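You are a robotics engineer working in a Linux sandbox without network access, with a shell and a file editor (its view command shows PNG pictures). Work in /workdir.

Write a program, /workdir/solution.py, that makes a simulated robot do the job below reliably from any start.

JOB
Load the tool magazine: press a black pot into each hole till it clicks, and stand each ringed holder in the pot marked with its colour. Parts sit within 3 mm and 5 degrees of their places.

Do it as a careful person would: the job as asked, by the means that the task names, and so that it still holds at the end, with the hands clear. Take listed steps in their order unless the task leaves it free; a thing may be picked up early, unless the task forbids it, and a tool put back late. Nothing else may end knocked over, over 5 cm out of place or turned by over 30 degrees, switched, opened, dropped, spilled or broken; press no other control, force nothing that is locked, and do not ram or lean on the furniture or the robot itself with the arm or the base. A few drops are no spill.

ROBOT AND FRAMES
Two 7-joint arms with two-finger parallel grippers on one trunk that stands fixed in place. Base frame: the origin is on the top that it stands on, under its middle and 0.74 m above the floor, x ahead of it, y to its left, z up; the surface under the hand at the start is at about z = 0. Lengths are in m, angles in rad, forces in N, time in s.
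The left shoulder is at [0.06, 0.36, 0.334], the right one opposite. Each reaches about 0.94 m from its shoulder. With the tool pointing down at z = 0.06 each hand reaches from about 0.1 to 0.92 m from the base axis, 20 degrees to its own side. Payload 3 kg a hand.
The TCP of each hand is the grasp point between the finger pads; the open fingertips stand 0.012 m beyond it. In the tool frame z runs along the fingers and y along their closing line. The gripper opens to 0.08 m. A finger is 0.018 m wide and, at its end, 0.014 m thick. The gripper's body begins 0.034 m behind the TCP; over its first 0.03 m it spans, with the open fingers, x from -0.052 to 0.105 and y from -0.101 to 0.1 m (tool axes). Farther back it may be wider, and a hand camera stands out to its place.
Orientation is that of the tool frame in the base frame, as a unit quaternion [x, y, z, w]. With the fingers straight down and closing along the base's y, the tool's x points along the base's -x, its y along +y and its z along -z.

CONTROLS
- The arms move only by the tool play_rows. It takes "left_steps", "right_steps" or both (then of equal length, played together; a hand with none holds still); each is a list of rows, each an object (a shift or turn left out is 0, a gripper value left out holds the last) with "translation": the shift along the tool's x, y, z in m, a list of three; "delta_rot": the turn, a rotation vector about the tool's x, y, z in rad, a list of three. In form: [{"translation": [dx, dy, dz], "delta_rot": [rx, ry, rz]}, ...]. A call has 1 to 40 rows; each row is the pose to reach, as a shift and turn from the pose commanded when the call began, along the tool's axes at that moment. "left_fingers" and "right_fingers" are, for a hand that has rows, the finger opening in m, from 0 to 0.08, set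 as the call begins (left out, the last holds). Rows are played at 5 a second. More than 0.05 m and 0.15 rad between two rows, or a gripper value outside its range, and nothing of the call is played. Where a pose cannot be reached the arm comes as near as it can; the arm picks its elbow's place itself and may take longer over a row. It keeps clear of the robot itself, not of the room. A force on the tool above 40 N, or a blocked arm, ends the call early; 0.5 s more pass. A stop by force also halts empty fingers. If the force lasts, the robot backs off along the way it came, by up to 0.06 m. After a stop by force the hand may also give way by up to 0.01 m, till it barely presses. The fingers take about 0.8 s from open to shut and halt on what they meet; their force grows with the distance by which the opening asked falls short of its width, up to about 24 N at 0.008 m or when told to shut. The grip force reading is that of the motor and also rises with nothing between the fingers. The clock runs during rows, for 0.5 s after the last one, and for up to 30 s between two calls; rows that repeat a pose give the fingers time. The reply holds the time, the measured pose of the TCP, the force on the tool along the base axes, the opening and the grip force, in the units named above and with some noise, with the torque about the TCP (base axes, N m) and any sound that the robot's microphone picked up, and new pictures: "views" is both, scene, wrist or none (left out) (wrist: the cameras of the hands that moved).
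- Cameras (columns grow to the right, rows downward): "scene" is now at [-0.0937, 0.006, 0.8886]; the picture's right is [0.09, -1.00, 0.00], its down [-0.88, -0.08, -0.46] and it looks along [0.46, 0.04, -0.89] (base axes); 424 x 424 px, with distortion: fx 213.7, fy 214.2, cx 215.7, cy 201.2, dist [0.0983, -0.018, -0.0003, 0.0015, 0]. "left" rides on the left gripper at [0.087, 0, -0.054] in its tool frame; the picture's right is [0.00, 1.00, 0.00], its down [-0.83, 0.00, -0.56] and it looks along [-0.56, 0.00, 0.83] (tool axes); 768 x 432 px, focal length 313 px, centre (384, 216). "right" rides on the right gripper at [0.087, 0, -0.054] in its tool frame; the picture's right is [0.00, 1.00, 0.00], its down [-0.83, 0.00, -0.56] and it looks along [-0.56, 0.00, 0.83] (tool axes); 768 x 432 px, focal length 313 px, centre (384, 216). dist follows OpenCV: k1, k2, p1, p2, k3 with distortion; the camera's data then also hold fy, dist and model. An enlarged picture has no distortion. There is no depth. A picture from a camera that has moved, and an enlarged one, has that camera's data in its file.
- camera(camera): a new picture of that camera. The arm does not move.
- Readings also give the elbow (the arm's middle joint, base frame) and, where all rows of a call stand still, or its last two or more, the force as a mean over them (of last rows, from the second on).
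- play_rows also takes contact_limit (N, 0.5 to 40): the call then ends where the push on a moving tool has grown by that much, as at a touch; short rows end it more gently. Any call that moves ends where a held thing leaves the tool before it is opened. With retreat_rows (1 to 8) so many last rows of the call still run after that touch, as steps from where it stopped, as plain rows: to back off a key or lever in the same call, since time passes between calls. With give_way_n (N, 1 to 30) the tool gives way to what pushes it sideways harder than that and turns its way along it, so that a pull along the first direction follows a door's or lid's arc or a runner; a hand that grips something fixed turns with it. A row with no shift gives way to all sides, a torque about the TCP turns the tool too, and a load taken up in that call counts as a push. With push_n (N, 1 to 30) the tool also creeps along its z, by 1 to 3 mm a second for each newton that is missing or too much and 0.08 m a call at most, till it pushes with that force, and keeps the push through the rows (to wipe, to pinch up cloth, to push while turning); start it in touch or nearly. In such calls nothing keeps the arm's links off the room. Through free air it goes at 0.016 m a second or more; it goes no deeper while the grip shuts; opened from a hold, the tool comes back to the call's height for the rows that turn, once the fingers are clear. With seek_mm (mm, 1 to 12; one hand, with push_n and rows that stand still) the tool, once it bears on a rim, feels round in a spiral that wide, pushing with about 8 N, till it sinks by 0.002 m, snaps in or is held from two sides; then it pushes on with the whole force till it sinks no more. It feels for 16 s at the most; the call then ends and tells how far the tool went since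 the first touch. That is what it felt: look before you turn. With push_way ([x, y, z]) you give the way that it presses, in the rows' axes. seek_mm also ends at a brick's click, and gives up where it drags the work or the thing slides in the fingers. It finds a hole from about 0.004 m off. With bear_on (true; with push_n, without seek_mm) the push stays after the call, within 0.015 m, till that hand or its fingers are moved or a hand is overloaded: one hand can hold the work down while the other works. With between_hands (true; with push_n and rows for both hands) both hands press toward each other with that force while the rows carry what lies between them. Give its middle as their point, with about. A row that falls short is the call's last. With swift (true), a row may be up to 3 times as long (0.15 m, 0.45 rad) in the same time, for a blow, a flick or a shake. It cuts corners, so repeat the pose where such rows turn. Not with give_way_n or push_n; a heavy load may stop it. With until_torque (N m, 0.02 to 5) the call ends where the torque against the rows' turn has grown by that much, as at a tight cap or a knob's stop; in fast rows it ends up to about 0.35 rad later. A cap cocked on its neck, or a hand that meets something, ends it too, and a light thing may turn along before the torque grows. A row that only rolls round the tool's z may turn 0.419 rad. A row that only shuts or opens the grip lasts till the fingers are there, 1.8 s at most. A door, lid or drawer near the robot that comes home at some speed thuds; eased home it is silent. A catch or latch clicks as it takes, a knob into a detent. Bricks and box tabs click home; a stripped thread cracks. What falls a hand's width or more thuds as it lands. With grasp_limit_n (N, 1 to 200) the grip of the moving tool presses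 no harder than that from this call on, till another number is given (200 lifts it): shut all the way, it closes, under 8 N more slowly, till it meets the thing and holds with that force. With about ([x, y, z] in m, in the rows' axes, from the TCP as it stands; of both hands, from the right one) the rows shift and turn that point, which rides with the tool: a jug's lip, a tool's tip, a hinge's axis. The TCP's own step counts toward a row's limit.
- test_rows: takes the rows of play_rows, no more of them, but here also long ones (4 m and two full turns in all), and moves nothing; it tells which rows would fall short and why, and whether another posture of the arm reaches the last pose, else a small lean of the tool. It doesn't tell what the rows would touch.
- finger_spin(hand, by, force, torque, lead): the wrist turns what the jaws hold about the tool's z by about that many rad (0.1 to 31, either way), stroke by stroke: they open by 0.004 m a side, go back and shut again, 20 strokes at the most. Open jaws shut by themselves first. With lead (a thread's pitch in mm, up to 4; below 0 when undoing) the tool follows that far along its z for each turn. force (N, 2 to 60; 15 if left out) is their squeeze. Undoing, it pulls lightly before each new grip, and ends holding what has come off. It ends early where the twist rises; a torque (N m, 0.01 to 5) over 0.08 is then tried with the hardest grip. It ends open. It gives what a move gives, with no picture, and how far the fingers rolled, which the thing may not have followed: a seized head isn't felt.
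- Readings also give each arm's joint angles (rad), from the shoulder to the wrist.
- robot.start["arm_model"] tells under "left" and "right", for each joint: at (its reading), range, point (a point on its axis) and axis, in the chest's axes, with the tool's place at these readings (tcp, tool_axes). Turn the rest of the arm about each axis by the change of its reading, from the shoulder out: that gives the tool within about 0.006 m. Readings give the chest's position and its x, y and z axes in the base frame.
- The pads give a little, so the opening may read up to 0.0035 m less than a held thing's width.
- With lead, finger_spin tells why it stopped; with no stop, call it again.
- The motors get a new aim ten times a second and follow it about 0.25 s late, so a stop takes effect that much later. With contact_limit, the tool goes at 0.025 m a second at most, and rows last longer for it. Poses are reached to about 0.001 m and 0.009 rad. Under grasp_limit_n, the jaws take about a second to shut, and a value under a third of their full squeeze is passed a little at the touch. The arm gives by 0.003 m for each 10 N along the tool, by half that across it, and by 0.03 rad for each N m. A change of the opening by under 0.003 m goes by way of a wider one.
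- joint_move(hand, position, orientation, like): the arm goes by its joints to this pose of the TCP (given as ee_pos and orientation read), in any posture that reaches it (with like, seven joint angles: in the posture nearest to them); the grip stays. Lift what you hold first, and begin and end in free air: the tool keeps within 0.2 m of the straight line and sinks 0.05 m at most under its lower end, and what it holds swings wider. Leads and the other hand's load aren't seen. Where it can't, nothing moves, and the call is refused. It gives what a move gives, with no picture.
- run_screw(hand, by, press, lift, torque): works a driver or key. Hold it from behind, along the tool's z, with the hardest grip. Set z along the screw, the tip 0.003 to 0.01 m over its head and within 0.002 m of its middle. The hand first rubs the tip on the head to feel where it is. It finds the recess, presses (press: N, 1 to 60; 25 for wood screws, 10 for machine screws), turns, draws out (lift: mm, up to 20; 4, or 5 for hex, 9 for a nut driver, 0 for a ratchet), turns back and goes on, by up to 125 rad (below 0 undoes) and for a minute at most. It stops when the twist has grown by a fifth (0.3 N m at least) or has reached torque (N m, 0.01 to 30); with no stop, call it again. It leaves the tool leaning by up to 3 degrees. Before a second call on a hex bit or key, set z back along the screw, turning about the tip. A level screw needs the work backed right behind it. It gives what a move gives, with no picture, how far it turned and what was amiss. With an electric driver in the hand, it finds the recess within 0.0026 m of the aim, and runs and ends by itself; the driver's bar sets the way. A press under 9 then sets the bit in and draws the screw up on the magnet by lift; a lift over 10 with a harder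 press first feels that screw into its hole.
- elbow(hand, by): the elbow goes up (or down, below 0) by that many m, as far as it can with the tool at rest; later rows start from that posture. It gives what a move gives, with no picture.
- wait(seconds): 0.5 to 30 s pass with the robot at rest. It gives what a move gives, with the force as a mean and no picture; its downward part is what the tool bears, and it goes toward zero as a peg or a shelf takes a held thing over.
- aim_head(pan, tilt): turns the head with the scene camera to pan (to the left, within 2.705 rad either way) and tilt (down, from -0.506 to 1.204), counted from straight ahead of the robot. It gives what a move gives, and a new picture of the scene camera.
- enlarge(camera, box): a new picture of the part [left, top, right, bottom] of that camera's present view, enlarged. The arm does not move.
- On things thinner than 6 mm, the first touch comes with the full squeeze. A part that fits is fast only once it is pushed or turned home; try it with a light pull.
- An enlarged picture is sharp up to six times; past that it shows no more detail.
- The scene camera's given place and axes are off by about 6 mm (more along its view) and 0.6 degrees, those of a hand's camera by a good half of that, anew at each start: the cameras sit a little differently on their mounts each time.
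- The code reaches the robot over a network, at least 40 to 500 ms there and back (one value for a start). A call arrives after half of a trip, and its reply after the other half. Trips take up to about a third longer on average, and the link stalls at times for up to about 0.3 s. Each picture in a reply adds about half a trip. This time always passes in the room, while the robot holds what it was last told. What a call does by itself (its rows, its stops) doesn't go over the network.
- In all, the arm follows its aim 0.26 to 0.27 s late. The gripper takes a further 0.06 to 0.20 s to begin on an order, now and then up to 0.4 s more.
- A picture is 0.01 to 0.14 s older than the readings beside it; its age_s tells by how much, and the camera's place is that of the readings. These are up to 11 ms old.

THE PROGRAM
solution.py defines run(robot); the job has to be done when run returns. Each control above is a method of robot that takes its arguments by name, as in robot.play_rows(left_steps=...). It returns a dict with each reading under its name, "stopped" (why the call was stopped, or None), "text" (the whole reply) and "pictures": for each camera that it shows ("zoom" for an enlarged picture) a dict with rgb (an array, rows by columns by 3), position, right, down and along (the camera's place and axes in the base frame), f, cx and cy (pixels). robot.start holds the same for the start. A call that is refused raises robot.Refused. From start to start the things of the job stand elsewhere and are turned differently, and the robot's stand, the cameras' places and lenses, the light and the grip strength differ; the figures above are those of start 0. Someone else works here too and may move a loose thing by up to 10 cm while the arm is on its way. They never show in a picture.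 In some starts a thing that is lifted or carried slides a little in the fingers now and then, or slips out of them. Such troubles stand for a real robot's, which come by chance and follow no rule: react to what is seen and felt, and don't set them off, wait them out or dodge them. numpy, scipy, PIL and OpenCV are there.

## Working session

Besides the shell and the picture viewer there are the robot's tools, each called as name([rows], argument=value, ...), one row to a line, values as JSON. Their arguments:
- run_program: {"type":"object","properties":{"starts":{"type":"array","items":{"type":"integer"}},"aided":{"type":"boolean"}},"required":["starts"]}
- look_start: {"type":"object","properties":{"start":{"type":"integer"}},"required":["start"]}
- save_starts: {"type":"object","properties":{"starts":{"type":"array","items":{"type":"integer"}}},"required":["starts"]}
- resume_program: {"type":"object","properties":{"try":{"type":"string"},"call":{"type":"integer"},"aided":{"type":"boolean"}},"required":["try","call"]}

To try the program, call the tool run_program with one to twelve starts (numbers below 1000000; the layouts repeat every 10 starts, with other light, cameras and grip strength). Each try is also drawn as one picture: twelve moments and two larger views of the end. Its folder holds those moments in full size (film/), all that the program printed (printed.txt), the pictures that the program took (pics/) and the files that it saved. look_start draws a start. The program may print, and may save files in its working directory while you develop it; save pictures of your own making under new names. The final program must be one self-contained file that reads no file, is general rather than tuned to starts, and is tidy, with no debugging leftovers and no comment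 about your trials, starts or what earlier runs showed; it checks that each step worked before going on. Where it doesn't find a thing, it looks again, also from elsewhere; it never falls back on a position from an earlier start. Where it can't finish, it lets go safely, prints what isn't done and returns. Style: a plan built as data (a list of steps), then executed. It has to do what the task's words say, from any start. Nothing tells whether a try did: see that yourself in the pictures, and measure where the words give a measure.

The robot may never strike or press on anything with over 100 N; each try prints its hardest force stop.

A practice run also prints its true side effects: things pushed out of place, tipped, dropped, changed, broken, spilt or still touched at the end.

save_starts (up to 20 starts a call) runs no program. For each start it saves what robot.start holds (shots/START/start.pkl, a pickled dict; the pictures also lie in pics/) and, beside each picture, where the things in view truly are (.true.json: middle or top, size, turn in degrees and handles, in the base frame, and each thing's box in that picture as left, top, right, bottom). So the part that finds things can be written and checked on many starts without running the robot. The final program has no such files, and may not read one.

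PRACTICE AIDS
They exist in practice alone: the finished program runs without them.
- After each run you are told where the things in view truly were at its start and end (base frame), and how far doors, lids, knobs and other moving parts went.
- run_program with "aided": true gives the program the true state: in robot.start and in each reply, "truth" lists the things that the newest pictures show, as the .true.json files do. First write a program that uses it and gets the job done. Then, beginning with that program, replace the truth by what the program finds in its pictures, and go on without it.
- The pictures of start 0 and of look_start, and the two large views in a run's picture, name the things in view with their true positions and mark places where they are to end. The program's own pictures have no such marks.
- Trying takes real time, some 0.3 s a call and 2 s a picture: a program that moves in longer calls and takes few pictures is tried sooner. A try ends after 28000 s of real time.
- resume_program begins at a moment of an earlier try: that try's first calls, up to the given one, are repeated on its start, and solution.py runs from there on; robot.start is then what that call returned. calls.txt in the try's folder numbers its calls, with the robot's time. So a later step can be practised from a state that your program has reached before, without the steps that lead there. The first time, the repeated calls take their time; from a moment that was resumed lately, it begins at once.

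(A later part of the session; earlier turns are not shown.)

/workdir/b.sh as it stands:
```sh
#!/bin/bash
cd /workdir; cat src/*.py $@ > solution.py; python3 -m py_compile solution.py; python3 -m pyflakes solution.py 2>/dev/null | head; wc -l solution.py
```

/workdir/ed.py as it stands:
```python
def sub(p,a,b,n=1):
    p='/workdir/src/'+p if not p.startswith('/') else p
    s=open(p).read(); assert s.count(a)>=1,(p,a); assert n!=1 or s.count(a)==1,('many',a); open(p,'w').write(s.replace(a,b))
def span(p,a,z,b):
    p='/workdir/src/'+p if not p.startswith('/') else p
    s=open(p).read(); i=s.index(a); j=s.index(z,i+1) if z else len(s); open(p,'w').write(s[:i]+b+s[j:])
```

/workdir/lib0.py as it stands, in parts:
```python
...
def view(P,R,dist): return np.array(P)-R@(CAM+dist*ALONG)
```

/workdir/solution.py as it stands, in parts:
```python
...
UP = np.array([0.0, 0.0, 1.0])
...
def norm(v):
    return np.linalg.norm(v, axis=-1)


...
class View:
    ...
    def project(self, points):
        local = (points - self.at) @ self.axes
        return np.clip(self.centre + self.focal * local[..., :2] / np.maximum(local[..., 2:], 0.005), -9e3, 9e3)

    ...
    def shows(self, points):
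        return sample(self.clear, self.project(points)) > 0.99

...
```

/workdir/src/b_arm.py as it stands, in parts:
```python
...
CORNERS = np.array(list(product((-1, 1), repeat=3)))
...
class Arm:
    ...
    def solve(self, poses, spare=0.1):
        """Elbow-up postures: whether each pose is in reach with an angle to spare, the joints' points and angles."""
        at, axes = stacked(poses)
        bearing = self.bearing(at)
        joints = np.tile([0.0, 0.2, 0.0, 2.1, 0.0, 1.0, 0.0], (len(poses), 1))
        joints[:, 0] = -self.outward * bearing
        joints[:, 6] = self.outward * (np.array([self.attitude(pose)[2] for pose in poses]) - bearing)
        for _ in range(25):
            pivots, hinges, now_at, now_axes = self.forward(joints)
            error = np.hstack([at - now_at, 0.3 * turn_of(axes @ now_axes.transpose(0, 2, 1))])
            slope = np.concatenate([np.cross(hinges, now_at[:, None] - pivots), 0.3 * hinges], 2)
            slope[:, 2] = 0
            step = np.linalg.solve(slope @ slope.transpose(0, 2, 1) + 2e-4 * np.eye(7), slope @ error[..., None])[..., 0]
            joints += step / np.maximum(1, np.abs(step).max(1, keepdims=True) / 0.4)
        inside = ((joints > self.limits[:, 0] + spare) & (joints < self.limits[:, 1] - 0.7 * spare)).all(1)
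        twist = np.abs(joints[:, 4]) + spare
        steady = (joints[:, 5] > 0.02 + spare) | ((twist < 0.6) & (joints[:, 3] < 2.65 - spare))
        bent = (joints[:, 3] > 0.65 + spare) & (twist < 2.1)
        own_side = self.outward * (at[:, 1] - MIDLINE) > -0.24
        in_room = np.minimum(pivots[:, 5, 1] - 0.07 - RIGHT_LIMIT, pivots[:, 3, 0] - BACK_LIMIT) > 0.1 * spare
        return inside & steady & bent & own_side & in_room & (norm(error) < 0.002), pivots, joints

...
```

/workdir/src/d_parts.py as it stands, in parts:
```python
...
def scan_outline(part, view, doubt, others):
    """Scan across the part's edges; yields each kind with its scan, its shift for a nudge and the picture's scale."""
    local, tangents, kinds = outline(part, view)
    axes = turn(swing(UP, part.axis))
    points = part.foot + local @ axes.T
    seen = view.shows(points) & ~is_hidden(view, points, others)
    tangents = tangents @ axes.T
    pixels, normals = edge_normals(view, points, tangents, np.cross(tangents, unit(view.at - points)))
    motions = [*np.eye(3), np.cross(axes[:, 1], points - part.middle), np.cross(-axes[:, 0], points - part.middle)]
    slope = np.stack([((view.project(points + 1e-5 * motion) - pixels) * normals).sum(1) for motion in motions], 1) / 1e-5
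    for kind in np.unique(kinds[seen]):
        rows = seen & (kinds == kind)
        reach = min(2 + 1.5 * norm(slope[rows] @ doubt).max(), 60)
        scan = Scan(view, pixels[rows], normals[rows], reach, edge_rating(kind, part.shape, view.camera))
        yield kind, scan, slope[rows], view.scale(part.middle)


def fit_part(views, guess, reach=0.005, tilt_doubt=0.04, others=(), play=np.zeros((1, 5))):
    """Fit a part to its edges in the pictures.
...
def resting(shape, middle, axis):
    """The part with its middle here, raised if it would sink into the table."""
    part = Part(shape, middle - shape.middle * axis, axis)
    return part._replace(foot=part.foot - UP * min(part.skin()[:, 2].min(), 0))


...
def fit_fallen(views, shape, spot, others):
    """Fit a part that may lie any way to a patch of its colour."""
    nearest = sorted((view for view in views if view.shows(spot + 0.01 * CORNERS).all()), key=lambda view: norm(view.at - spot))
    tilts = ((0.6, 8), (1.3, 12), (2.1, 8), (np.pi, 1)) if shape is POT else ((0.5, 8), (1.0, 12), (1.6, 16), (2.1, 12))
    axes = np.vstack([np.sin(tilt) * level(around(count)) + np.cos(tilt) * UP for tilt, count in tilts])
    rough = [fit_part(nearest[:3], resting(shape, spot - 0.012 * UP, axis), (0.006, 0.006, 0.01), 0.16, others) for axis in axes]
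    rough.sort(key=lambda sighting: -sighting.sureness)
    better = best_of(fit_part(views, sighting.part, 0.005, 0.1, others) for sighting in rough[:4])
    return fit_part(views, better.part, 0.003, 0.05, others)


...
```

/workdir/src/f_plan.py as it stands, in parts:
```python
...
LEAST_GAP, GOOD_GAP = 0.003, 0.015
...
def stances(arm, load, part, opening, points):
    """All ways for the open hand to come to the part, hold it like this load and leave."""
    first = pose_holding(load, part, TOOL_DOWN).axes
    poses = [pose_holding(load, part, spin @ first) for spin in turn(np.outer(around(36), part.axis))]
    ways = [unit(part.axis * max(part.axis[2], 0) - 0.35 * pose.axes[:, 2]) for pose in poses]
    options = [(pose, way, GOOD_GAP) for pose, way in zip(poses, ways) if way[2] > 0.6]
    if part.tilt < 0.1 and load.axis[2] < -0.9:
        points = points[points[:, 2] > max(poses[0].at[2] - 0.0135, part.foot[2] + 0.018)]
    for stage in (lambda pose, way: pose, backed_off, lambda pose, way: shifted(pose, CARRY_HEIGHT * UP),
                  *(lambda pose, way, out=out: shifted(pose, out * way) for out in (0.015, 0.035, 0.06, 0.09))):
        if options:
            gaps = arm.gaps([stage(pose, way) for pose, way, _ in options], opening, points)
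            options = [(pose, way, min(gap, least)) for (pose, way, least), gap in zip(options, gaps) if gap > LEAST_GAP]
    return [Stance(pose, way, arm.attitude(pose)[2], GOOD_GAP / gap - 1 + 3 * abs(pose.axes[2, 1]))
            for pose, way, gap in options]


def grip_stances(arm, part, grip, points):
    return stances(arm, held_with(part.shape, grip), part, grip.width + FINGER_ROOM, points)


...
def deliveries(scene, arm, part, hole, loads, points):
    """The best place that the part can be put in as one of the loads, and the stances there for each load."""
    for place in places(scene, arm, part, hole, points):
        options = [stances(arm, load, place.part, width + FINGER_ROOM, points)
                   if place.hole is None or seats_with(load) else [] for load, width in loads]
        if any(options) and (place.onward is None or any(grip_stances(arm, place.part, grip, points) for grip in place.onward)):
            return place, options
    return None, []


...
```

```bash
cd /workdir && cat hooks.py lg.sh lr.sh; OMP_NUM_THREADS=1 timeout 500 python3 sim.py 0 '[0]' | tail -12 | cut -c1-160
```

```text
import pickle, time, builtins
_log=open('log.txt','w')
def print(*a,**k):
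    builtins.print(f'#{SPY.n if SPY else 0} t{SPY.t if SPY else 0}',*a,file=_log,flush=True)
    if a and isinstance(a[0],str) and a[0][:1].isupper() and not a[0][:3].isupper(): builtins.print(a[0][-110:])
SPY=None
np.set_printoptions(suppress=True,linewidth=200)
class Spy:
    def __init__(s,r): s.r=r; s.start=r.start; s.Refused=r.Refused; s.truth=r.start.get('truth'); s.n=0; s.t=0; s.off=None; s.job=None
    def nearest(s,part):
        if not s.truth: return None
        T=[(i,t) for i,t in enumerate(s.truth) if part.shape.name in t['name'].replace('-',' ').split()]
        if not T: return None
        i,t=min(T,key=lambda x:norm(part.point(x[1]['size'][2]/2)-x[1]['centre']))
        return i if part.shape is not POT or norm(part.point(.013)-t['centre'])<.03 else None
    def err(s,part):
        i=s.nearest(part)
        if i is None: return ''
        t=s.truth[i]; return f"err {((part.point(t['size'][2]/2)-t['centre'])*1000).round(1)} tilt {np.degrees(part.tilt):.1f}/{t['tilt']}"
    def play_rows(s,**k):
        side='left' if 'left_steps' in k else 'right'; arm=s.job.arms[side]
        held=s.nearest(arm.load.carried_to(arm.pose)) if arm.load else None
        if held is None: s.off=None
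        r=s.r.play_rows(**k); s.n+=1; s.t=r['time']; old=s.truth; s.truth=r.get('truth')
        P=Pose(np.array(r[side+'_ee_pos']),Rotation.from_quat(r[side+'_orientation']).as_matrix())
        builtins.print(s.n,side,*P.at.round(3),*r[side+'_elbow'],*r[side+'_joint angles'],file=_q,flush=True)
        if old and len(old)==len(s.truth):
          for i,(a,b) in enumerate(zip(old,s.truth)):
            if i==held:
                off=(np.array(b['centre'])-P.at)@P.axes
                if s.off is not None and norm(off-s.off)>0.002: print('SLID',b['name'],np.round((off-s.off)*1000),b['centre'],'tilt',b['tilt'],'op',r[side+'_opening'],'tcp',P.at.round(3))
                s.off=off
            elif norm(np.array(a['centre'])-b['centre'])>0.003: print('MOVED',b['name'],a['centre'],b['centre'],b['tilt'],'tcp',P.at.round(3))
        if r.get('heard') or r['stopped'] or 'push_n' in k: print('   ',r.get('heard'),(r['stopped'] or '')[:60],'seek'*('push_n' in k),'F',r[side+'_force'],'tcp',P.at.round(4))
        return r
    def elbow(s,hand,by):
        arm=s.job.arms[hand]; r=s.r.elbow(hand=hand,by=by); s.n+=1
        print('   ELBOW',arm.reply[hand+'_elbow'],r[hand+'_elbow'],'model',arm.solve([arm.pose])[1][0,3].round(3),'q',r[hand+'_joint angles'],'moved',((r[hand+'_ee_pos']-arm.pose.at)*1000).round(1),r['stopped'],round(r['time']-s.t,1))
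        return r
    def joint_move(s,**k):
        hand=k['hand']; arm=s.job.arms[hand]; r=s.r.joint_move(**k); s.n+=1
        print('   ELBOW reset',hand,np.round(arm.reply[hand+'_joint angles'],1),np.round(r[hand+'_joint angles'],1),'at',arm.pose.at.round(2),((r[hand+'_ee_pos']-arm.pose.at)*1000).round(),r['stopped'],round(r['time']-s.t,1))
        return r
    def camera(s,camera):
        r=s.r.camera(camera=camera); s.n+=1; arm=s.job.arms[camera]
        d=dict(r['pictures'][camera]); d['truth']=r.get('truth'); d['pose']=tuple(arm.pose); d['opening']=arm.opening; d['side']=camera
        d['held']=arm.load and (arm.load.shape.name,arm.load.foot,arm.load.axis); d['gripped']=arm.load and tuple(arm.gripped[1:]); c=arm.camera; d['cam']=(c.mount,c.paints,c.dim_white)
        S=s.job.scene; d['mag']=S.magazine and tuple(S.magazine); d['loose']=[(p.shape.name,p.foot,p.axis) for p in S.loose]; d['loaded']=[(a.name,b) for a,b in S.loaded]
        cv2.imwrite(f'{s.n:04d}.png',d.pop('rgb')[...,::-1]); pickle.dump(d,open(f'{s.n:04d}.pkl','wb'))
        return r
def _wrap(cls,name,after):
    f=getattr(cls,name)
    def g(self,*a,**k):
        t=time.time(); r=f(self,*a,**k); after(self,r,a,time.time()-t); return r
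    setattr(cls,name,g)
_last=[]
_fit=fit_part
def fit_part(*a,**k):
    r=_fit(*a,**k); _last[:]=(_last+[round(float(r.sureness),2)])[-2:]; return r
_fl=fit_load
_ll=[]
def fit_load(*a,**k):
    r=_fl(*a,**k); _ll.append(round(float(r.sureness),2)); return r
_q=open('q.txt','w')
_wrap(Job,'__init__',lambda j,r,a,t: setattr(SPY,'job',j))
_g=Job.grasp
def _grasp(j,arm,p,g,st,wary):
    print('CHOOSE',p.shape.name,arm.side,p.foot.round(3),'tilt',round(np.degrees(p.tilt)),'lean',round(np.degrees(g.lean)),'h',round(g.height,3),'head',round(st.heading,2),'cost',round(st.cost,1)); _g(j,arm,p,g,st,wary)
Job.grasp=_grasp
_wrap(Job,'drag',lambda j,r,a,t: print('DRAG',a[1].middle.round(3),a[3].round(3),a[2].pose.axes[:,2].round(2),'F',a[0].force))
_wrap(Job,'measure',lambda j,r,a,t: print('   measure',r.foot.round(4),_last,SPY.err(r)))
_wrap(Job,'measure_load',lambda j,r,a,t: print('   load',(a[0].load.foot*1000).round(1),a[0].load.axis.round(3),[_ll.pop(0) for _ in range(len(_ll))],'op',a[0].opening,SPY.err(a[0].load.carried_to(a[0].pose))))
_wrap(Job,'line_up',lambda j,r,a,t: print('   lined',a[1].hole,a[1].part.foot.round(3),'tcp',r.at.round(4),'off',((a[0].pose.at-r.at)*1000).round(1),'q',np.round(a[0].reply[a[0].side+'_joint angles'],2)))
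def _dump(s,r,a,t):
    print('UPDATE missing',[x.name for x in r],len(a[0]),'views',f'{t:.1f}s',[(p.shape.name,p.foot.round(3).tolist(),round(np.degrees(p.tilt))) for p in s.loose if p.tilt>0.1 or p.foot[2]>.012])
    pickle.dump((tuple(s.magazine),s.board and tuple(s.board),s.bare,s.edge,s.fixtures,[(p.shape.name,p.foot,p.axis) for p in s.loose],[(a.name,b) for a,b in s.loaded]),open(f'scene{SPY.n:04d}.pk','wb'))
_wrap(Scene,'update',_dump)
_run=run
def run(robot):
    global SPY
    SPY=Spy(robot); _run(SPY)
#!/bin/bash
for r in "$@"; do echo "== $r"; grep -E "SLID|MOVED|Trying|Putting|Once|Stopping|UPDATE|ELBOW|thud|pop|40 N|passed" runs/$r/log.txt | cut -c1-200 | sed 's/-ringed holder//g; s/ in its pot//; s/till it clicks//' | head -${N:-30}; echo "seeks $(grep -c seek runs/$r/log.txt)"; done
#!/bin/bash
awk -v a=$2 -v b=$3 '{n=substr($1,2)+0; if(n>=a&&n<=b)print}' runs/$1/log.txt | sed 's/-ringed holder//g; s/ in its pot//; s/till it clicks//; s/stopped in row//; s/(left hand)://; s/(right hand)://; s/the force on the tool//; s/  */ /g' | cut -c1-190
0 0 [] 0 18  []
1 0 [] 0 18  []
2 0 [] 0 18  []
3 0 [] 0 19  []
4 0 [] 0 18  []
5 0 [] 0 18  []
6 0 [] 0 19  []
7 0 [] 0 18  []
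8 0 [] 0 18  []
9 0 [] 0 19  []
runs 10 drops 0 failed 0
```

```bash
cd /workdir && cat > p.py <<'E'
from ed import *
sub('b_arm.py','''            step = np.linalg.solve(slope @ slope.transpose(0, 2, 1) + 2e-4 * np.eye(7), slope @ error[..., None])[..., 0]
''','''            damped = slope @ slope.transpose(0, 2, 1) + 2e-4 * np.eye(7)
            step = np.linalg.solve(damped, slope @ error[..., None])[..., 0]
''')
sub('d_parts.py','''    slope = np.stack([((view.project(points + 1e-5 * motion) - pixels) * normals).sum(1) for motion in motions], 1) / 1e-5
''','''    slope = np.stack([((view.project(points + 1e-5 * it) - pixels) * normals).sum(1) for it in motions], 1) / 1e-5
''')
sub('d_parts.py','''    nearest = sorted((view for view in views if view.shows(spot + 0.01 * CORNERS).all()), key=lambda view: norm(view.at - spot))
''','''    showing = [view for view in views if view.shows(spot + 0.01 * CORNERS).all()]
    nearest = sorted(showing, key=lambda view: norm(view.at - spot))[:3]
''')
sub('d_parts.py','''    rough = [fit_part(nearest[:3], resting(shape, spot - 0.012 * UP, axis), (0.006, 0.006, 0.01), 0.16, others) for axis in axes]
''','''    guesses = [resting(shape, spot - 0.012 * UP, axis) for axis in axes]
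    rough = [fit_part(nearest, guess, (0.006, 0.006, 0.01), 0.16, others) for guess in guesses]
''')
sub('f_plan.py','''            options = [(pose, way, min(gap, least)) for (pose, way, least), gap in zip(options, gaps) if gap > LEAST_GAP]
''','''            options = [(pose, way, min(gap, least)) for (pose, way, least), gap in zip(options, gaps)
                       if gap > LEAST_GAP]
''')
sub('f_plan.py','''        if any(options) and (place.onward is None or any(grip_stances(arm, place.part, grip, points) for grip in place.onward)):
''','''        onward = (grip_stances(arm, place.part, grip, points) for grip in place.onward or ())
        if any(options) and (place.onward is None or any(onward)):
''')
E
python3 p.py; ./b.sh; awk 'length>120' solution.py | wc -l; ./b.sh hooks.py
```

```text
1832 solution.py
1
1915 solution.py
```

run_program(starts=[60,61,62,63,64,65,66,67,68,69], aided=true)

```text
start 60: the program ran to its end; ended at 774 s after 392 calls; force stops 0; side effects: none; picture: runs/020_start60/film.png
truly, at the start (base frame, m): tool magazine middle [0.431, 0.031, 0.025], turned 92.0 degrees; red-ringed holder middle [0.344, 0.319, 0.057], turned 37.0 degrees; teal-ringed holder middle [0.358, 0.49, 0.057], turned -139.0 degrees; yellow-ringed holder middle [0.658, 0.415, 0.053], turned 133.0 degrees; purple-ringed holder middle [0.629, 0.496, 0.064], turned 95.0 degrees; green-ringed holder middle [0.634, 0.25, 0.058], turned 92.0 degrees; orange-ringed holder middle [0.354, 0.218, 0.056], turned 102.0 degrees; blue-ringed holder middle [0.563, 0.32, 0.064], turned 90.0 degrees; pink-ringed holder middle [0.624, 0.329, 0.053], turned -95.0 degrees; white-ringed holder middle [0.203, 0.351, 0.05], turned 16.0 degrees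; magazine pot middle [0.628, -0.317, 0.013], turned 88.0 degrees; magazine pot middle [0.563, -0.24, 0.018], turned 90.0 degrees; magazine pot middle [0.425, -0.421, 0.013], turned -29.0 degrees; magazine pot middle [0.328, -0.164, 0.013], turned 170.0 degrees; magazine pot middle [0.495, -0.24, 0.018], turned 90.0 degrees; magazine pot middle [0.495, -0.172, 0.018], turned 90.0 degrees
truly, at the end (base frame, m): tool magazine middle [0.431, 0.031, 0.025], turned 92.0 degrees; red-ringed holder middle [0.536, 0.034, 0.091], turned 36.0 degrees; teal-ringed holder middle [0.509, 0.101, 0.091], turned -139.0 degrees; yellow-ringed holder middle [0.445, 0.135, 0.087], turned 134.0 degrees; purple-ringed holder middle [0.375, 0.121, 0.098], turned 95.0 degrees; green-ringed holder middle [0.331, 0.064, 0.092], turned 91.0 degrees; orange-ringed holder middle [0.334, -0.008, 0.09], turned 103.0 degrees; blue-ringed holder middle [0.381, -0.061, 0.092], turned 90.0 degrees; pink-ringed holder middle [0.453, -0.071, 0.085], turned -96.0 degrees; white-ringed holder middle [0.514, -0.033, 0.084], turned -33.0 degrees; magazine pot middle [0.453, -0.072, 0.041], turned 86.0 degrees; magazine pot middle [0.333, -0.008, 0.041], turned 90.0 degrees; magazine pot middle [0.514, -0.034, 0.041], turned -18.0 degrees; magazine pot middle [0.446, 0.135, 0.041], turned 171.0 degrees; magazine pot middle [0.331, 0.064, 0.041], turned 89.0 degrees; magazine pot middle [0.536, 0.035, 0.041], turned 91.0 degrees
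The magazine is loaded.

start 61: the program ran to its end; ended at 711 s after 369 calls; force stops 0; side effects: none; picture: runs/020_start61/film.png
truly, at the start (base frame, m): tool magazine middle [0.505, 0.09, 0.025], turned 90.0 degrees; red-ringed holder middle [0.681, 0.368, 0.057], turned 138.0 degrees; teal-ringed holder middle [0.694, 0.036, 0.057], turned 155.0 degrees; yellow-ringed holder middle [0.477, 0.37, 0.059], turned 90.0 degrees; purple-ringed holder middle [0.418, 0.288, 0.064], turned 12.0 degrees; green-ringed holder middle [0.39, 0.365, 0.058], turned 111.0 degrees; orange-ringed holder middle [0.477, 0.438, 0.062], turned 90.0 degrees; blue-ringed holder middle [0.373, 0.435, 0.058], turned 109.0 degrees; pink-ringed holder middle [0.688, 0.222, 0.051], turned -130.0 degrees; white-ringed holder middle [0.639, 0.551, 0.05], turned 165.0 degrees; magazine pot middle [0.688, -0.223, 0.013], turned -152.0 degrees; magazine pot middle [0.714, -0.11, 0.013], turned -151.0 degrees; magazine pot middle [0.613, -0.122, 0.018], turned 90.0 degrees; magazine pot middle [0.624, -0.384, 0.013], turned 50.0 degrees; magazine pot middle [0.328, -0.261, 0.013], turned -107.0 degrees; magazine pot middle [0.495, -0.384, 0.013], turned -170.0 degrees
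truly, at the end (base frame, m): tool magazine middle [0.505, 0.09, 0.025], turned 90.0 degrees; red-ringed holder middle [0.609, 0.09, 0.091], turned 133.0 degrees; teal-ringed holder middle [0.585, 0.157, 0.091], turned 144.0 degrees; yellow-ringed holder middle [0.523, 0.193, 0.087], turned 90.0 degrees; purple-ringed holder middle [0.453, 0.181, 0.098], turned 12.0 degrees; green-ringed holder middle [0.406, 0.126, 0.092], turned 100.0 degrees; orange-ringed holder middle [0.406, 0.054, 0.09], turned 90.0 degrees; blue-ringed holder middle [0.452, -0.001, 0.092], turned 99.0 degrees; pink-ringed holder middle [0.523, -0.013, 0.085], turned -130.0 degrees; white-ringed holder middle [0.585, 0.023, 0.084], turned 165.0 degrees; magazine pot middle [0.452, -0.001, 0.041], turned -152.0 degrees; magazine pot middle [0.585, 0.157, 0.041], turned -152.0 degrees; magazine pot middle [0.61, 0.09, 0.041], turned 90.0 degrees; magazine pot middle [0.585, 0.022, 0.041], turned 50.0 degrees; magazine pot middle [0.406, 0.054, 0.041], turned -107.0 degrees; magazine pot middle [0.523, -0.013, 0.041], turned -169.0 degrees
The magazine is loaded.

start 62: the program ran to its end; ended at 770 s after 465 calls; force stops 0; side effects: none; picture: runs/020_start62/film.png
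truly, at the start (base frame, m): tool magazine middle [0.495, 0.094, 0.025], turned 88.0 degrees; red-ringed holder middle [0.623, 0.557, 0.057], turned 175.0 degrees; teal-ringed holder middle [0.692, 0.286, 0.057], turned -36.0 degrees; yellow-ringed holder middle [0.339, 0.412, 0.053], turned 140.0 degrees; purple-ringed holder middle [0.556, 0.524, 0.064], turned -25.0 degrees; green-ringed holder middle [0.684, 0.206, 0.058], turned 11.0 degrees; orange-ringed holder middle [0.477, 0.438, 0.062], turned 90.0 degrees; blue-ringed holder middle [0.697, 0.415, 0.058], turned -22.0 degrees; pink-ringed holder middle [0.448, 0.529, 0.051], turned -176.0 degrees; white-ringed holder middle [0.361, 0.339, 0.05], turned 42.0 degrees; magazine pot middle [0.613, -0.258, 0.018], turned 90.0 degrees; magazine pot middle [0.687, -0.149, 0.013], turned -67.0 degrees; magazine pot middle [0.613, -0.122, 0.018], turned 90.0 degrees; magazine pot middle [0.545, -0.258, 0.018], turned 90.0 degrees; magazine pot middle [0.391, -0.125, 0.013], turned -170.0 degrees; magazine pot middle [0.545, -0.122, 0.018], turned 90.0 degrees
truly, at the end (base frame, m): tool magazine middle [0.495, 0.094, 0.025], turned 88.0 degrees; red-ringed holder middle [0.6, 0.09, 0.091], turned 170.0 degrees; teal-ringed holder middle [0.578, 0.158, 0.091], turned -36.0 degrees; yellow-ringed holder middle [0.517, 0.196, 0.087], turned 141.0 degrees; purple-ringed holder middle [0.446, 0.187, 0.098], turned -22.0 degrees; green-ringed holder middle [0.398, 0.134, 0.092], turned 15.0 degrees; orange-ringed holder middle [0.395, 0.062, 0.09], turned 90.0 degrees; blue-ringed holder middle [0.439, 0.005, 0.092], turned -22.0 degrees; pink-ringed holder middle [0.509, -0.01, 0.085], turned -176.0 degrees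; white-ringed holder middle [0.573, 0.023, 0.084], turned 72.0 degrees; magazine pot middle [0.509, -0.01, 0.041], turned 88.0 degrees; magazine pot middle [0.439, 0.005, 0.041], turned -67.0 degrees; magazine pot middle [0.6, 0.09, 0.041], turned 90.0 degrees; magazine pot middle [0.395, 0.062, 0.041], turned 90.0 degrees; magazine pot middle [0.446, 0.187, 0.041], turned -165.0 degrees; magazine pot middle [0.578, 0.158, 0.041], turned 90.0 degrees
Trying again: press a pot into the pink hole till it clicks (the pot part slipped from the fingers).
Trying again: press a pot into the white hole till it clicks (the pot part slipped from the fingers).
Trying again: stand the purple-ringed holder in its pot (the purple part slipped from the fingers).
The magazine is loaded.

start 63: the program ran to its end; ended at 822 s after 426 calls; force stops 0; side effects: none; picture: runs/020_start63/film.png
truly, at the start (base frame, m): tool magazine middle [0.505, 0.09, 0.025], turned 90.0 degrees; red-ringed holder middle [0.601, 0.585, 0.02], turned 177.0 degrees; teal-ringed holder middle [0.683, 0.213, 0.057], turned -95.0 degrees; yellow-ringed holder middle [0.286, 0.358, 0.053], turned 76.0 degrees; purple-ringed holder middle [0.693, 0.462, 0.064], turned -147.0 degrees; green-ringed holder middle [0.695, 0.141, 0.058], turned 178.0 degrees; orange-ringed holder middle [0.477, 0.438, 0.062], turned 90.0 degrees; blue-ringed holder middle [0.69, 0.387, 0.058], turned -30.0 degrees; pink-ringed holder middle [0.372, 0.267, 0.051], turned 90.0 degrees; white-ringed holder middle [0.347, 0.497, 0.05], turned 177.0 degrees; magazine pot middle [0.509, -0.36, 0.013], turned 97.0 degrees; magazine pot middle [0.613, -0.19, 0.018], turned 90.0 degrees; magazine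 pot middle [0.698, -0.064, 0.013], turned -119.0 degrees; magazine pot middle [0.545, -0.258, 0.018], turned 90.0 degrees; magazine pot middle [0.372, -0.126, 0.013], turned -84.0 degrees; magazine pot middle [0.649, -0.345, 0.013], turned -165.0 degrees
truly, at the end (base frame, m): tool magazine middle [0.505, 0.09, 0.025], turned 90.0 degrees; red-ringed holder middle [0.61, 0.09, 0.091], turned -9.0 degrees; teal-ringed holder middle [0.585, 0.157, 0.091], turned -96.0 degrees; yellow-ringed holder middle [0.523, 0.193, 0.087], turned 76.0 degrees; purple-ringed holder middle [0.452, 0.181, 0.098], turned -148.0 degrees; green-ringed holder middle [0.406, 0.126, 0.092], turned 177.0 degrees; orange-ringed holder middle [0.406, 0.054, 0.09], turned 90.0 degrees; blue-ringed holder middle [0.453, -0.001, 0.092], turned -30.0 degrees; pink-ringed holder middle [0.523, -0.013, 0.085], turned 90.0 degrees; white-ringed holder middle [0.585, 0.023, 0.084], turned 166.0 degrees; magazine pot middle [0.523, -0.013, 0.041], turned 97.0 degrees; magazine pot middle [0.406, 0.054, 0.041], turned 90.0 degrees; magazine pot middle [0.61, 0.09, 0.041], turned -119.0 degrees; magazine pot middle [0.452, -0.001, 0.041], turned 90.0 degrees; magazine pot middle [0.523, 0.193, 0.041], turned -84.0 degrees; magazine pot middle [0.585, 0.022, 0.041], turned -166.0 degrees
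Trying again: press a pot into the white hole till it clicks (the pot part is no longer where it was).
Trying again: stand the white-ringed holder in its pot (the white part is no longer where it was).
The magazine is loaded.

start 64: the program ran to its end; ended at 666 s after 402 calls; force stops 0; side effects: none; picture: runs/020_start64/film.png
truly, at the start (base frame, m): tool magazine middle [0.491, 0.09, 0.025], turned 85.0 degrees; red-ringed holder middle [0.545, 0.438, 0.063], turned 90.0 degrees; teal-ringed holder middle [0.71, 0.075, 0.057], turned 137.0 degrees; yellow-ringed holder middle [0.383, 0.424, 0.053], turned 39.0 degrees; purple-ringed holder middle [0.546, 0.537, 0.064], turned -166.0 degrees; green-ringed holder middle [0.355, 0.531, 0.058], turned 62.0 degrees; orange-ringed holder middle [0.477, 0.438, 0.062], turned 90.0 degrees; blue-ringed holder middle [0.681, 0.335, 0.058], turned 79.0 degrees; pink-ringed holder middle [0.352, 0.294, 0.051], turned -127.0 degrees; white-ringed holder middle [0.674, 0.502, 0.05], turned -157.0 degrees; magazine pot middle [0.562, -0.394, 0.013], turned 15.0 degrees; magazine pot middle [0.613, -0.19, 0.018], turned 90.0 degrees; magazine pot middle [0.687, -0.189, 0.013], turned -115.0 degrees; magazine pot middle [0.545, -0.258, 0.018], turned 90.0 degrees; magazine pot middle [0.649, -0.339, 0.013], turned 21.0 degrees; magazine pot middle [0.545, -0.122, 0.018], turned 90.0 degrees
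truly, at the end (base frame, m): tool magazine middle [0.491, 0.09, 0.025], turned 85.0 degrees; red-ringed holder middle [0.596, 0.08, 0.091], turned 90.0 degrees; teal-ringed holder middle [0.577, 0.15, 0.091], turned 137.0 degrees; yellow-ringed holder middle [0.519, 0.191, 0.087], turned 39.0 degrees; purple-ringed holder middle [0.448, 0.185, 0.098], turned -156.0 degrees; green-ringed holder middle [0.397, 0.134, 0.092], turned 52.0 degrees; orange-ringed holder middle [0.389, 0.063, 0.09], turned 90.0 degrees; blue-ringed holder middle [0.43, 0.004, 0.092], turned 80.0 degrees; pink-ringed holder middle [0.5, -0.015, 0.085], turned -117.0 degrees; white-ringed holder middle [0.565, 0.015, 0.084], turned -157.0 degrees; magazine pot middle [0.5, -0.015, 0.041], turned 15.0 degrees; magazine pot middle [0.519, 0.191, 0.041], turned 90.0 degrees; magazine pot middle [0.431, 0.004, 0.041], turned -115.0 degrees; magazine pot middle [0.39, 0.063, 0.041], turned 90.0 degrees; magazine pot middle [0.565, 0.015, 0.041], turned 32.0 degrees; magazine pot middle [0.596, 0.08, 0.041], turned 90.0 degrees
Trying again: press a pot into the pink hole till it clicks (the pot part is no longer where it was).
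The magazine is loaded.

start 65: the program ran to its end; ended at 627 s after 393 calls; force stops 0; side effects: none; picture: runs/020_start65/film.png
truly, at the start (base frame, m): tool magazine middle [0.487, 0.089, 0.025], turned 92.0 degrees; red-ringed holder middle [0.615, 0.554, 0.057], turned -90.0 degrees; teal-ringed holder middle [0.613, 0.302, 0.063], turned 90.0 degrees; yellow-ringed holder middle [0.679, 0.51, 0.053], turned 30.0 degrees; purple-ringed holder middle [0.382, 0.507, 0.064], turned 39.0 degrees; green-ringed holder middle [0.692, 0.26, 0.058], turned -125.0 degrees; orange-ringed holder middle [0.278, 0.336, 0.056], turned 61.0 degrees; blue-ringed holder middle [0.554, 0.566, 0.058], turned 101.0 degrees; pink-ringed holder middle [0.37, 0.285, 0.051], turned -62.0 degrees; white-ringed holder middle [0.688, 0.387, 0.05], turned -128.0 degrees; magazine pot middle [0.613, -0.258, 0.018], turned 90.0 degrees; magazine pot middle [0.68, -0.127, 0.013], turned -146.0 degrees; magazine pot middle [0.694, -0.207, 0.013], turned 113.0 degrees; magazine pot middle [0.703, -0.284, 0.013], turned 165.0 degrees; magazine pot middle [0.35, -0.249, 0.013], turned -82.0 degrees; magazine pot middle [0.362, -0.149, 0.013], turned -142.0 degrees
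truly, at the end (base frame, m): tool magazine middle [0.487, 0.089, 0.025], turned 92.0 degrees; red-ringed holder middle [0.592, 0.092, 0.091], turned -90.0 degrees; teal-ringed holder middle [0.564, 0.159, 0.091], turned 90.0 degrees; yellow-ringed holder middle [0.501, 0.193, 0.087], turned 30.0 degrees; purple-ringed holder middle [0.431, 0.178, 0.098], turned 38.0 degrees; green-ringed holder middle [0.387, 0.122, 0.092], turned -159.0 degrees; orange-ringed holder middle [0.389, 0.05, 0.09], turned 72.0 degrees; blue-ringed holder middle [0.438, -0.004, 0.092], turned 101.0 degrees; pink-ringed holder middle [0.508, -0.013, 0.085], turned -43.0 degrees; white-ringed holder middle [0.569, 0.025, 0.084], turned -132.0 degrees; magazine pot middle [0.387, 0.121, 0.041], turned 90.0 degrees; magazine pot middle [0.565, 0.159, 0.041], turned -146.0 degrees; magazine pot middle [0.389, 0.05, 0.041], turned 113.0 degrees; magazine pot middle [0.508, -0.014, 0.041], turned 166.0 degrees; magazine pot middle [0.431, 0.178, 0.041], turned -75.0 degrees; magazine pot middle [0.501, 0.193, 0.041], turned -136.0 degrees
The magazine is loaded.

start 66: the program ran to its end; ended at 855 s after 438 calls; force stops 0; side effects: none; picture: runs/020_start66/film.png
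truly, at the start (base frame, m): tool magazine middle [0.495, 0.08, 0.025], turned 90.0 degrees; red-ringed holder middle [0.284, 0.365, 0.057], turned -7.0 degrees; teal-ringed holder middle [0.613, 0.302, 0.063], turned 90.0 degrees; yellow-ringed holder middle [0.351, 0.381, 0.019], turned -105.0 degrees; purple-ringed holder middle [0.691, 0.286, 0.064], turned -61.0 degrees; green-ringed holder middle [0.6, 0.503, 0.058], turned -138.0 degrees; orange-ringed holder middle [0.362, 0.339, 0.056], turned -26.0 degrees; blue-ringed holder middle [0.519, 0.525, 0.058], turned -28.0 degrees; pink-ringed holder middle [0.682, 0.145, 0.051], turned -174.0 degrees; white-ringed holder middle [0.687, 0.493, 0.05], turned -106.0 degrees; magazine pot middle [0.686, -0.163, 0.013], turned 69.0 degrees; magazine pot middle [0.613, -0.19, 0.018], turned 90.0 degrees; magazine pot middle [0.691, -0.018, 0.013], turned 90.0 degrees; magazine pot middle [0.709, -0.302, 0.013], turned 93.0 degrees; magazine pot middle [0.381, -0.25, 0.013], turned 151.0 degrees; magazine pot middle [0.545, -0.122, 0.018], turned 90.0 degrees
truly, at the end (base frame, m): tool magazine middle [0.495, 0.08, 0.025], turned 90.0 degrees; red-ringed holder middle [0.599, 0.08, 0.091], turned 22.0 degrees; teal-ringed holder middle [0.575, 0.148, 0.091], turned 101.0 degrees; yellow-ringed holder middle [0.512, 0.183, 0.087], turned 67.0 degrees; purple-ringed holder middle [0.442, 0.171, 0.098], turned -61.0 degrees; green-ringed holder middle [0.396, 0.115, 0.092], turned -148.0 degrees; orange-ringed holder middle [0.396, 0.044, 0.09], turned -73.0 degrees; blue-ringed holder middle [0.442, -0.011, 0.092], turned -28.0 degrees; pink-ringed holder middle [0.513, -0.023, 0.085], turned -174.0 degrees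; white-ringed holder middle [0.575, 0.013, 0.084], turned -106.0 degrees; magazine pot middle [0.396, 0.044, 0.041], turned 70.0 degrees; magazine pot middle [0.442, 0.171, 0.041], turned 90.0 degrees; magazine pot middle [0.6, 0.08, 0.041], turned 90.0 degrees; magazine pot middle [0.513, -0.023, 0.041], turned 93.0 degrees; magazine pot middle [0.396, 0.116, 0.041], turned 151.0 degrees; magazine pot middle [0.575, 0.148, 0.041], turned 90.0 degrees
Trying again: stand the yellow-ringed holder in its pot (the yellow part slipped from the fingers).
The magazine is loaded.

start 67: the program ran to its end; ended at 716 s after 389 calls; force stops 0; side effects: none; picture: runs/020_start67/film.png
truly, at the start (base frame, m): tool magazine middle [0.502, 0.094, 0.025], turned 88.0 degrees; red-ringed holder middle [0.545, 0.37, 0.063], turned -61.0 degrees; teal-ringed holder middle [0.314, 0.406, 0.057], turned 142.0 degrees; yellow-ringed holder middle [0.594, 0.59, 0.053], turned -88.0 degrees; purple-ringed holder middle [0.688, 0.284, 0.064], turned -179.0 degrees; green-ringed holder middle [0.678, 0.349, 0.058], turned 170.0 degrees; orange-ringed holder middle [0.477, 0.438, 0.062], turned 90.0 degrees; blue-ringed holder middle [0.327, 0.512, 0.058], turned -79.0 degrees; pink-ringed holder middle [0.389, 0.317, 0.051], turned -53.0 degrees; white-ringed holder middle [0.655, 0.508, 0.05], turned -103.0 degrees; magazine pot middle [0.47, -0.373, 0.013], turned 98.0 degrees; magazine pot middle [0.575, -0.363, 0.013], turned -55.0 degrees; magazine pot middle [0.477, -0.19, 0.018], turned 87.0 degrees; magazine pot middle [0.545, -0.258, 0.018], turned 90.0 degrees; magazine pot middle [0.687, -0.191, 0.013], turned -65.0 degrees; magazine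 pot middle [0.705, -0.079, 0.013], turned 160.0 degrees
truly, at the end (base frame, m): tool magazine middle [0.502, 0.094, 0.025], turned 88.0 degrees; red-ringed holder middle [0.606, 0.089, 0.091], turned -60.0 degrees; teal-ringed holder middle [0.585, 0.158, 0.091], turned 142.0 degrees; yellow-ringed holder middle [0.524, 0.197, 0.087], turned -88.0 degrees; purple-ringed holder middle [0.453, 0.187, 0.098], turned -179.0 degrees; green-ringed holder middle [0.404, 0.134, 0.092], turned 172.0 degrees; orange-ringed holder middle [0.402, 0.062, 0.09], turned 90.0 degrees; blue-ringed holder middle [0.445, 0.005, 0.092], turned -69.0 degrees; pink-ringed holder middle [0.515, -0.01, 0.085], turned -53.0 degrees; white-ringed holder middle [0.579, 0.024, 0.084], turned -103.0 degrees; magazine pot middle [0.445, 0.005, 0.041], turned 89.0 degrees; magazine pot middle [0.516, -0.01, 0.041], turned -55.0 degrees; magazine pot middle [0.524, 0.196, 0.041], turned 87.0 degrees; magazine pot middle [0.402, 0.062, 0.041], turned 90.0 degrees; magazine pot middle [0.585, 0.158, 0.041], turned -65.0 degrees; magazine pot middle [0.606, 0.09, 0.041], turned 160.0 degrees
The magazine is loaded.

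start 68: the program ran to its end; ended at 577 s after 369 calls; force stops 0; side effects: none; picture: runs/020_start68/film.png
truly, at the start (base frame, m): tool magazine middle [0.505, 0.09, 0.025], turned 90.0 degrees; red-ringed holder middle [0.545, 0.438, 0.063], turned 90.0 degrees; teal-ringed holder middle [0.465, 0.521, 0.057], turned 24.0 degrees; yellow-ringed holder middle [0.626, 0.558, 0.053], turned 9.0 degrees; purple-ringed holder middle [0.37, 0.372, 0.064], turned 63.0 degrees; green-ringed holder middle [0.69, 0.074, 0.058], turned -55.0 degrees; orange-ringed holder middle [0.556, 0.515, 0.056], turned -158.0 degrees; blue-ringed holder middle [0.347, 0.299, 0.058], turned 41.0 degrees; pink-ringed holder middle [0.477, 0.302, 0.057], turned 90.0 degrees; white-ringed holder middle [0.685, 0.283, 0.05], turned -99.0 degrees; magazine pot middle [0.583, -0.34, 0.013], turned -4.0 degrees; magazine pot middle [0.388, -0.103, 0.013], turned -170.0 degrees; magazine pot middle [0.663, -0.33, 0.013], turned -32.0 degrees; magazine pot middle [0.675, -0.13, 0.013], turned -52.0 degrees; magazine pot middle [0.545, -0.19, 0.018], turned 90.0 degrees; magazine pot middle [0.363, -0.237, 0.013], turned 69.0 degrees
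truly, at the end (base frame, m): tool magazine middle [0.505, 0.09, 0.025], turned 90.0 degrees; red-ringed holder middle [0.61, 0.09, 0.091], turned 91.0 degrees; teal-ringed holder middle [0.585, 0.158, 0.091], turned 23.0 degrees; yellow-ringed holder middle [0.523, 0.194, 0.087], turned 10.0 degrees; purple-ringed holder middle [0.452, 0.181, 0.098], turned 63.0 degrees; green-ringed holder middle [0.406, 0.126, 0.092], turned -55.0 degrees; orange-ringed holder middle [0.407, 0.054, 0.09], turned -141.0 degrees; blue-ringed holder middle [0.452, -0.001, 0.092], turned 1.0 degrees; pink-ringed holder middle [0.523, -0.014, 0.085], turned 90.0 degrees; white-ringed holder middle [0.586, 0.023, 0.084], turned -99.0 degrees; magazine pot middle [0.453, -0.001, 0.041], turned -3.0 degrees; magazine pot middle [0.523, 0.193, 0.041], turned -170.0 degrees; magazine pot middle [0.523, -0.013, 0.041], turned -32.0 degrees; magazine pot middle [0.61, 0.09, 0.041], turned -52.0 degrees; magazine pot middle [0.452, 0.181, 0.041], turned 90.0 degrees; magazine pot middle [0.406, 0.126, 0.041], turned 69.0 degrees
The magazine is loaded.

start 69: the program ran to its end; ended at 960 s after 440 calls; force stops 0; side effects: none; picture: runs/020_start69/film.png
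truly, at the start (base frame, m): tool magazine middle [0.505, 0.09, 0.025], turned 90.0 degrees; red-ringed holder middle [0.391, 0.312, 0.057], turned 67.0 degrees; teal-ringed holder middle [0.556, 0.539, 0.057], turned 4.0 degrees; yellow-ringed holder middle [0.642, 0.534, 0.053], turned 86.0 degrees; purple-ringed holder middle [0.696, 0.335, 0.064], turned -91.0 degrees; green-ringed holder middle [0.389, 0.53, 0.058], turned -173.0 degrees; orange-ringed holder middle [0.477, 0.438, 0.062], turned 90.0 degrees; blue-ringed holder middle [0.613, 0.37, 0.064], turned 90.0 degrees; pink-ringed holder middle [0.477, 0.302, 0.057], turned 90.0 degrees; white-ringed holder middle [0.331, 0.404, 0.05], turned 171.0 degrees; magazine pot middle [0.715, 0.029, 0.013], turned 156.0 degrees; magazine pot middle [0.613, -0.19, 0.018], turned 90.0 degrees; magazine pot middle [0.621, -0.36, 0.013], turned -169.0 degrees; magazine pot middle [0.691, -0.23, 0.013], turned 14.0 degrees; magazine pot middle [0.545, -0.19, 0.018], turned 90.0 degrees; magazine pot middle [0.686, -0.158, 0.013], turned 3.0 degrees
truly, at the end (base frame, m): tool magazine middle [0.505, 0.09, 0.025], turned 90.0 degrees; red-ringed holder middle [0.609, 0.09, 0.091], turned 68.0 degrees; teal-ringed holder middle [0.586, 0.157, 0.091], turned 4.0 degrees; yellow-ringed holder middle [0.523, 0.193, 0.087], turned 87.0 degrees; purple-ringed holder middle [0.453, 0.181, 0.098], turned -92.0 degrees; green-ringed holder middle [0.406, 0.126, 0.092], turned 178.0 degrees; orange-ringed holder middle [0.406, 0.054, 0.09], turned 90.0 degrees; blue-ringed holder middle [0.453, -0.001, 0.092], turned 90.0 degrees; pink-ringed holder middle [0.523, -0.013, 0.085], turned 90.0 degrees; white-ringed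 holder middle [0.585, 0.022, 0.084], turned -139.0 degrees; magazine pot middle [0.61, 0.09, 0.041], turned 157.0 degrees; magazine pot middle [0.406, 0.126, 0.041], turned 90.0 degrees; magazine pot middle [0.585, 0.022, 0.041], turned -169.0 degrees; magazine pot middle [0.452, -0.001, 0.041], turned 14.0 degrees; magazine pot middle [0.452, 0.181, 0.041], turned 90.0 degrees; magazine pot middle [0.406, 0.054, 0.041], turned -5.0 degrees
Putting off: stand the white-ringed holder in its pot (there is no room for the hand).
Putting off: stand the white-ringed holder in its pot (there is no room for the hand).
Trying again: stand the green-ringed holder in its pot (the green part is no longer where it was).
Trying again: stand the green-ringed holder in its pot (the green part is no longer where it was).
The magazine is loaded.
```

```bash
cd /workdir; for s in 62 63 64 66 69; do N=22 ./lg.sh 020_start$s | grep -v ELBOW | cut -c1-170; done; for s in 60 61 65 67 68; do grep -cE "MOVED" runs/020_start$s/log.txt; done; grep -h -E "pop|40 N" runs/020*/log.txt | head
```

```text
== 020_start62
#34 t60.2 UPDATE missing [] 8 views 26.9s []
#172 t282.2 SLID magazine pot [126.  18.  63.] [0.593, -0.209, 0.022] tilt 0 op 0.0002 tcp [ 0.545 -0.092  0.106]
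#173 t283.5 Trying again: press a pot into the pink hole  (the pot part slipped from the fingers).
#191 t317.8 UPDATE missing [] 8 views 1.9s []
#220 t362.3 Trying again: press a pot into the white hole  (the pot part slipped from the fingers).
#240 t400.5 UPDATE missing [] 8 views 1.2s []
#366 t598.4 SLID green [-0.  0. 11.] [0.397, 0.133, 0.114] tilt 0 op 0.0114 tcp [0.397 0.133 0.152]
#401 t647.5 Trying again: stand the purple (the purple part slipped from the fingers).
#419 t676.8 UPDATE missing [] 8 views 1.6s []
#452 t739.2     pop stopped in row 2 (left hand): it sank and bears again, or is seek F [0.6, -1.0, -2.7] tcp [0.5172 0.2006 0.0734]
seeks 6
== 020_start63
#34 t71.3 UPDATE missing [] 8 views 23.3s [('red', [0.598, 0.529, 0.021], 91)]
#180 t340.8 MOVED magazine pot [0.649, -0.345, 0.013] [0.618, -0.364, 0.013] 0 tcp [ 0.647 -0.345  0.093]
#181 t340.8 Trying again: press a pot into the white hole  (the pot part is no longer where it was).
#182 t342.7 MOVED magazine pot [0.618, -0.364, 0.013] [0.578, -0.39, 0.013] 0 tcp [ 0.647 -0.345  0.093]
#199 t374.8 UPDATE missing [] 8 views 1.1s [('red', [0.598, 0.529, 0.021], 91)]
#253 t474.3 Trying again: stand the white (the white part is no longer where it was).
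#270 t509.9 UPDATE missing [] 8 views 19.4s [('red', [0.598, 0.529, 0.021], 91)]
#286 t564.4     pop stopped in row 12 (left hand): the force on the tool changed  F [0.9, 0.3, -3.0] tcp [0.584  0.0257 0.0788]
seeks 2
== 020_start64
#34 t63.3 UPDATE missing [] 8 views 11.2s []
#170 t280.2 MOVED magazine pot [0.649, -0.339, 0.013] [0.635, -0.425, 0.013] 0 tcp [ 0.651 -0.342  0.09 ]
#171 t280.2 Trying again: press a pot into the pink hole  (the pot part is no longer where it was).
#189 t315.3 UPDATE missing [] 8 views 1.5s []
seeks 2
== 020_start66
#34 t71.9 UPDATE missing [] 8 views 34.7s [('yellow', [0.403, 0.384, 0.022], 94)]
#120 t242.7 MOVED magazine pot [0.381, -0.25, 0.013] [0.384, -0.25, 0.013] 0 tcp [ 0.384 -0.251  0.035]
#321 t608.0     pop   F [-4.0, 0.5, 0.4] tcp [0.3966 0.1146 0.0719]
#371 t689.5 Trying again: stand the yellow (the yellow part slipped from the fingers).
#389 t723.0 UPDATE missing [] 8 views 20.3s [('yellow', [0.403, 0.391, 0.02], 91)]
seeks 4
== 020_start69
#34 t80.5 UPDATE missing [] 8 views 51.2s []
#238 t504.4 Putting off: stand the white (there is no room for the hand).
#258 t543.3 Putting off: stand the white (there is no room for the hand).
#313 t650.8 Trying again: stand the green (the green part is no longer where it was).
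#330 t689.1 UPDATE missing ['green'] 8 views 35.0s []
#340 t741.0 UPDATE missing [] 13 views 2.6s []
#357 t781.1 Trying again: stand the green (the green part is no longer where it was).
#375 t823.0 UPDATE missing [] 8 views 1.8s []
seeks 2
1
0
2
0
0
#452 t739.2     pop stopped in row 2 (left hand): it sank and bears again, or is seek F [0.6, -1.0, -2.7] tcp [0.5172 0.2006 0.0734]
#286 t564.4     pop stopped in row 12 (left hand): the force on the tool changed  F [0.9, 0.3, -3.0] tcp [0.584  0.0257 0.0788]
#226 t363.0     pop stopped in row 8 (left hand): the force on the tool changed   F [-0.1, 0.3, -3.4] tcp [ 0.5093 -0.0067  0.0919]
#286 t450.6     pop stopped in row 9 (left hand): the force on the tool changed   F [-0.8, -0.4, -2.8] tcp [0.3887 0.0555 0.0871]
#321 t608.0     pop   F [-4.0, 0.5, 0.4] tcp [0.3966 0.1146 0.0719]
```

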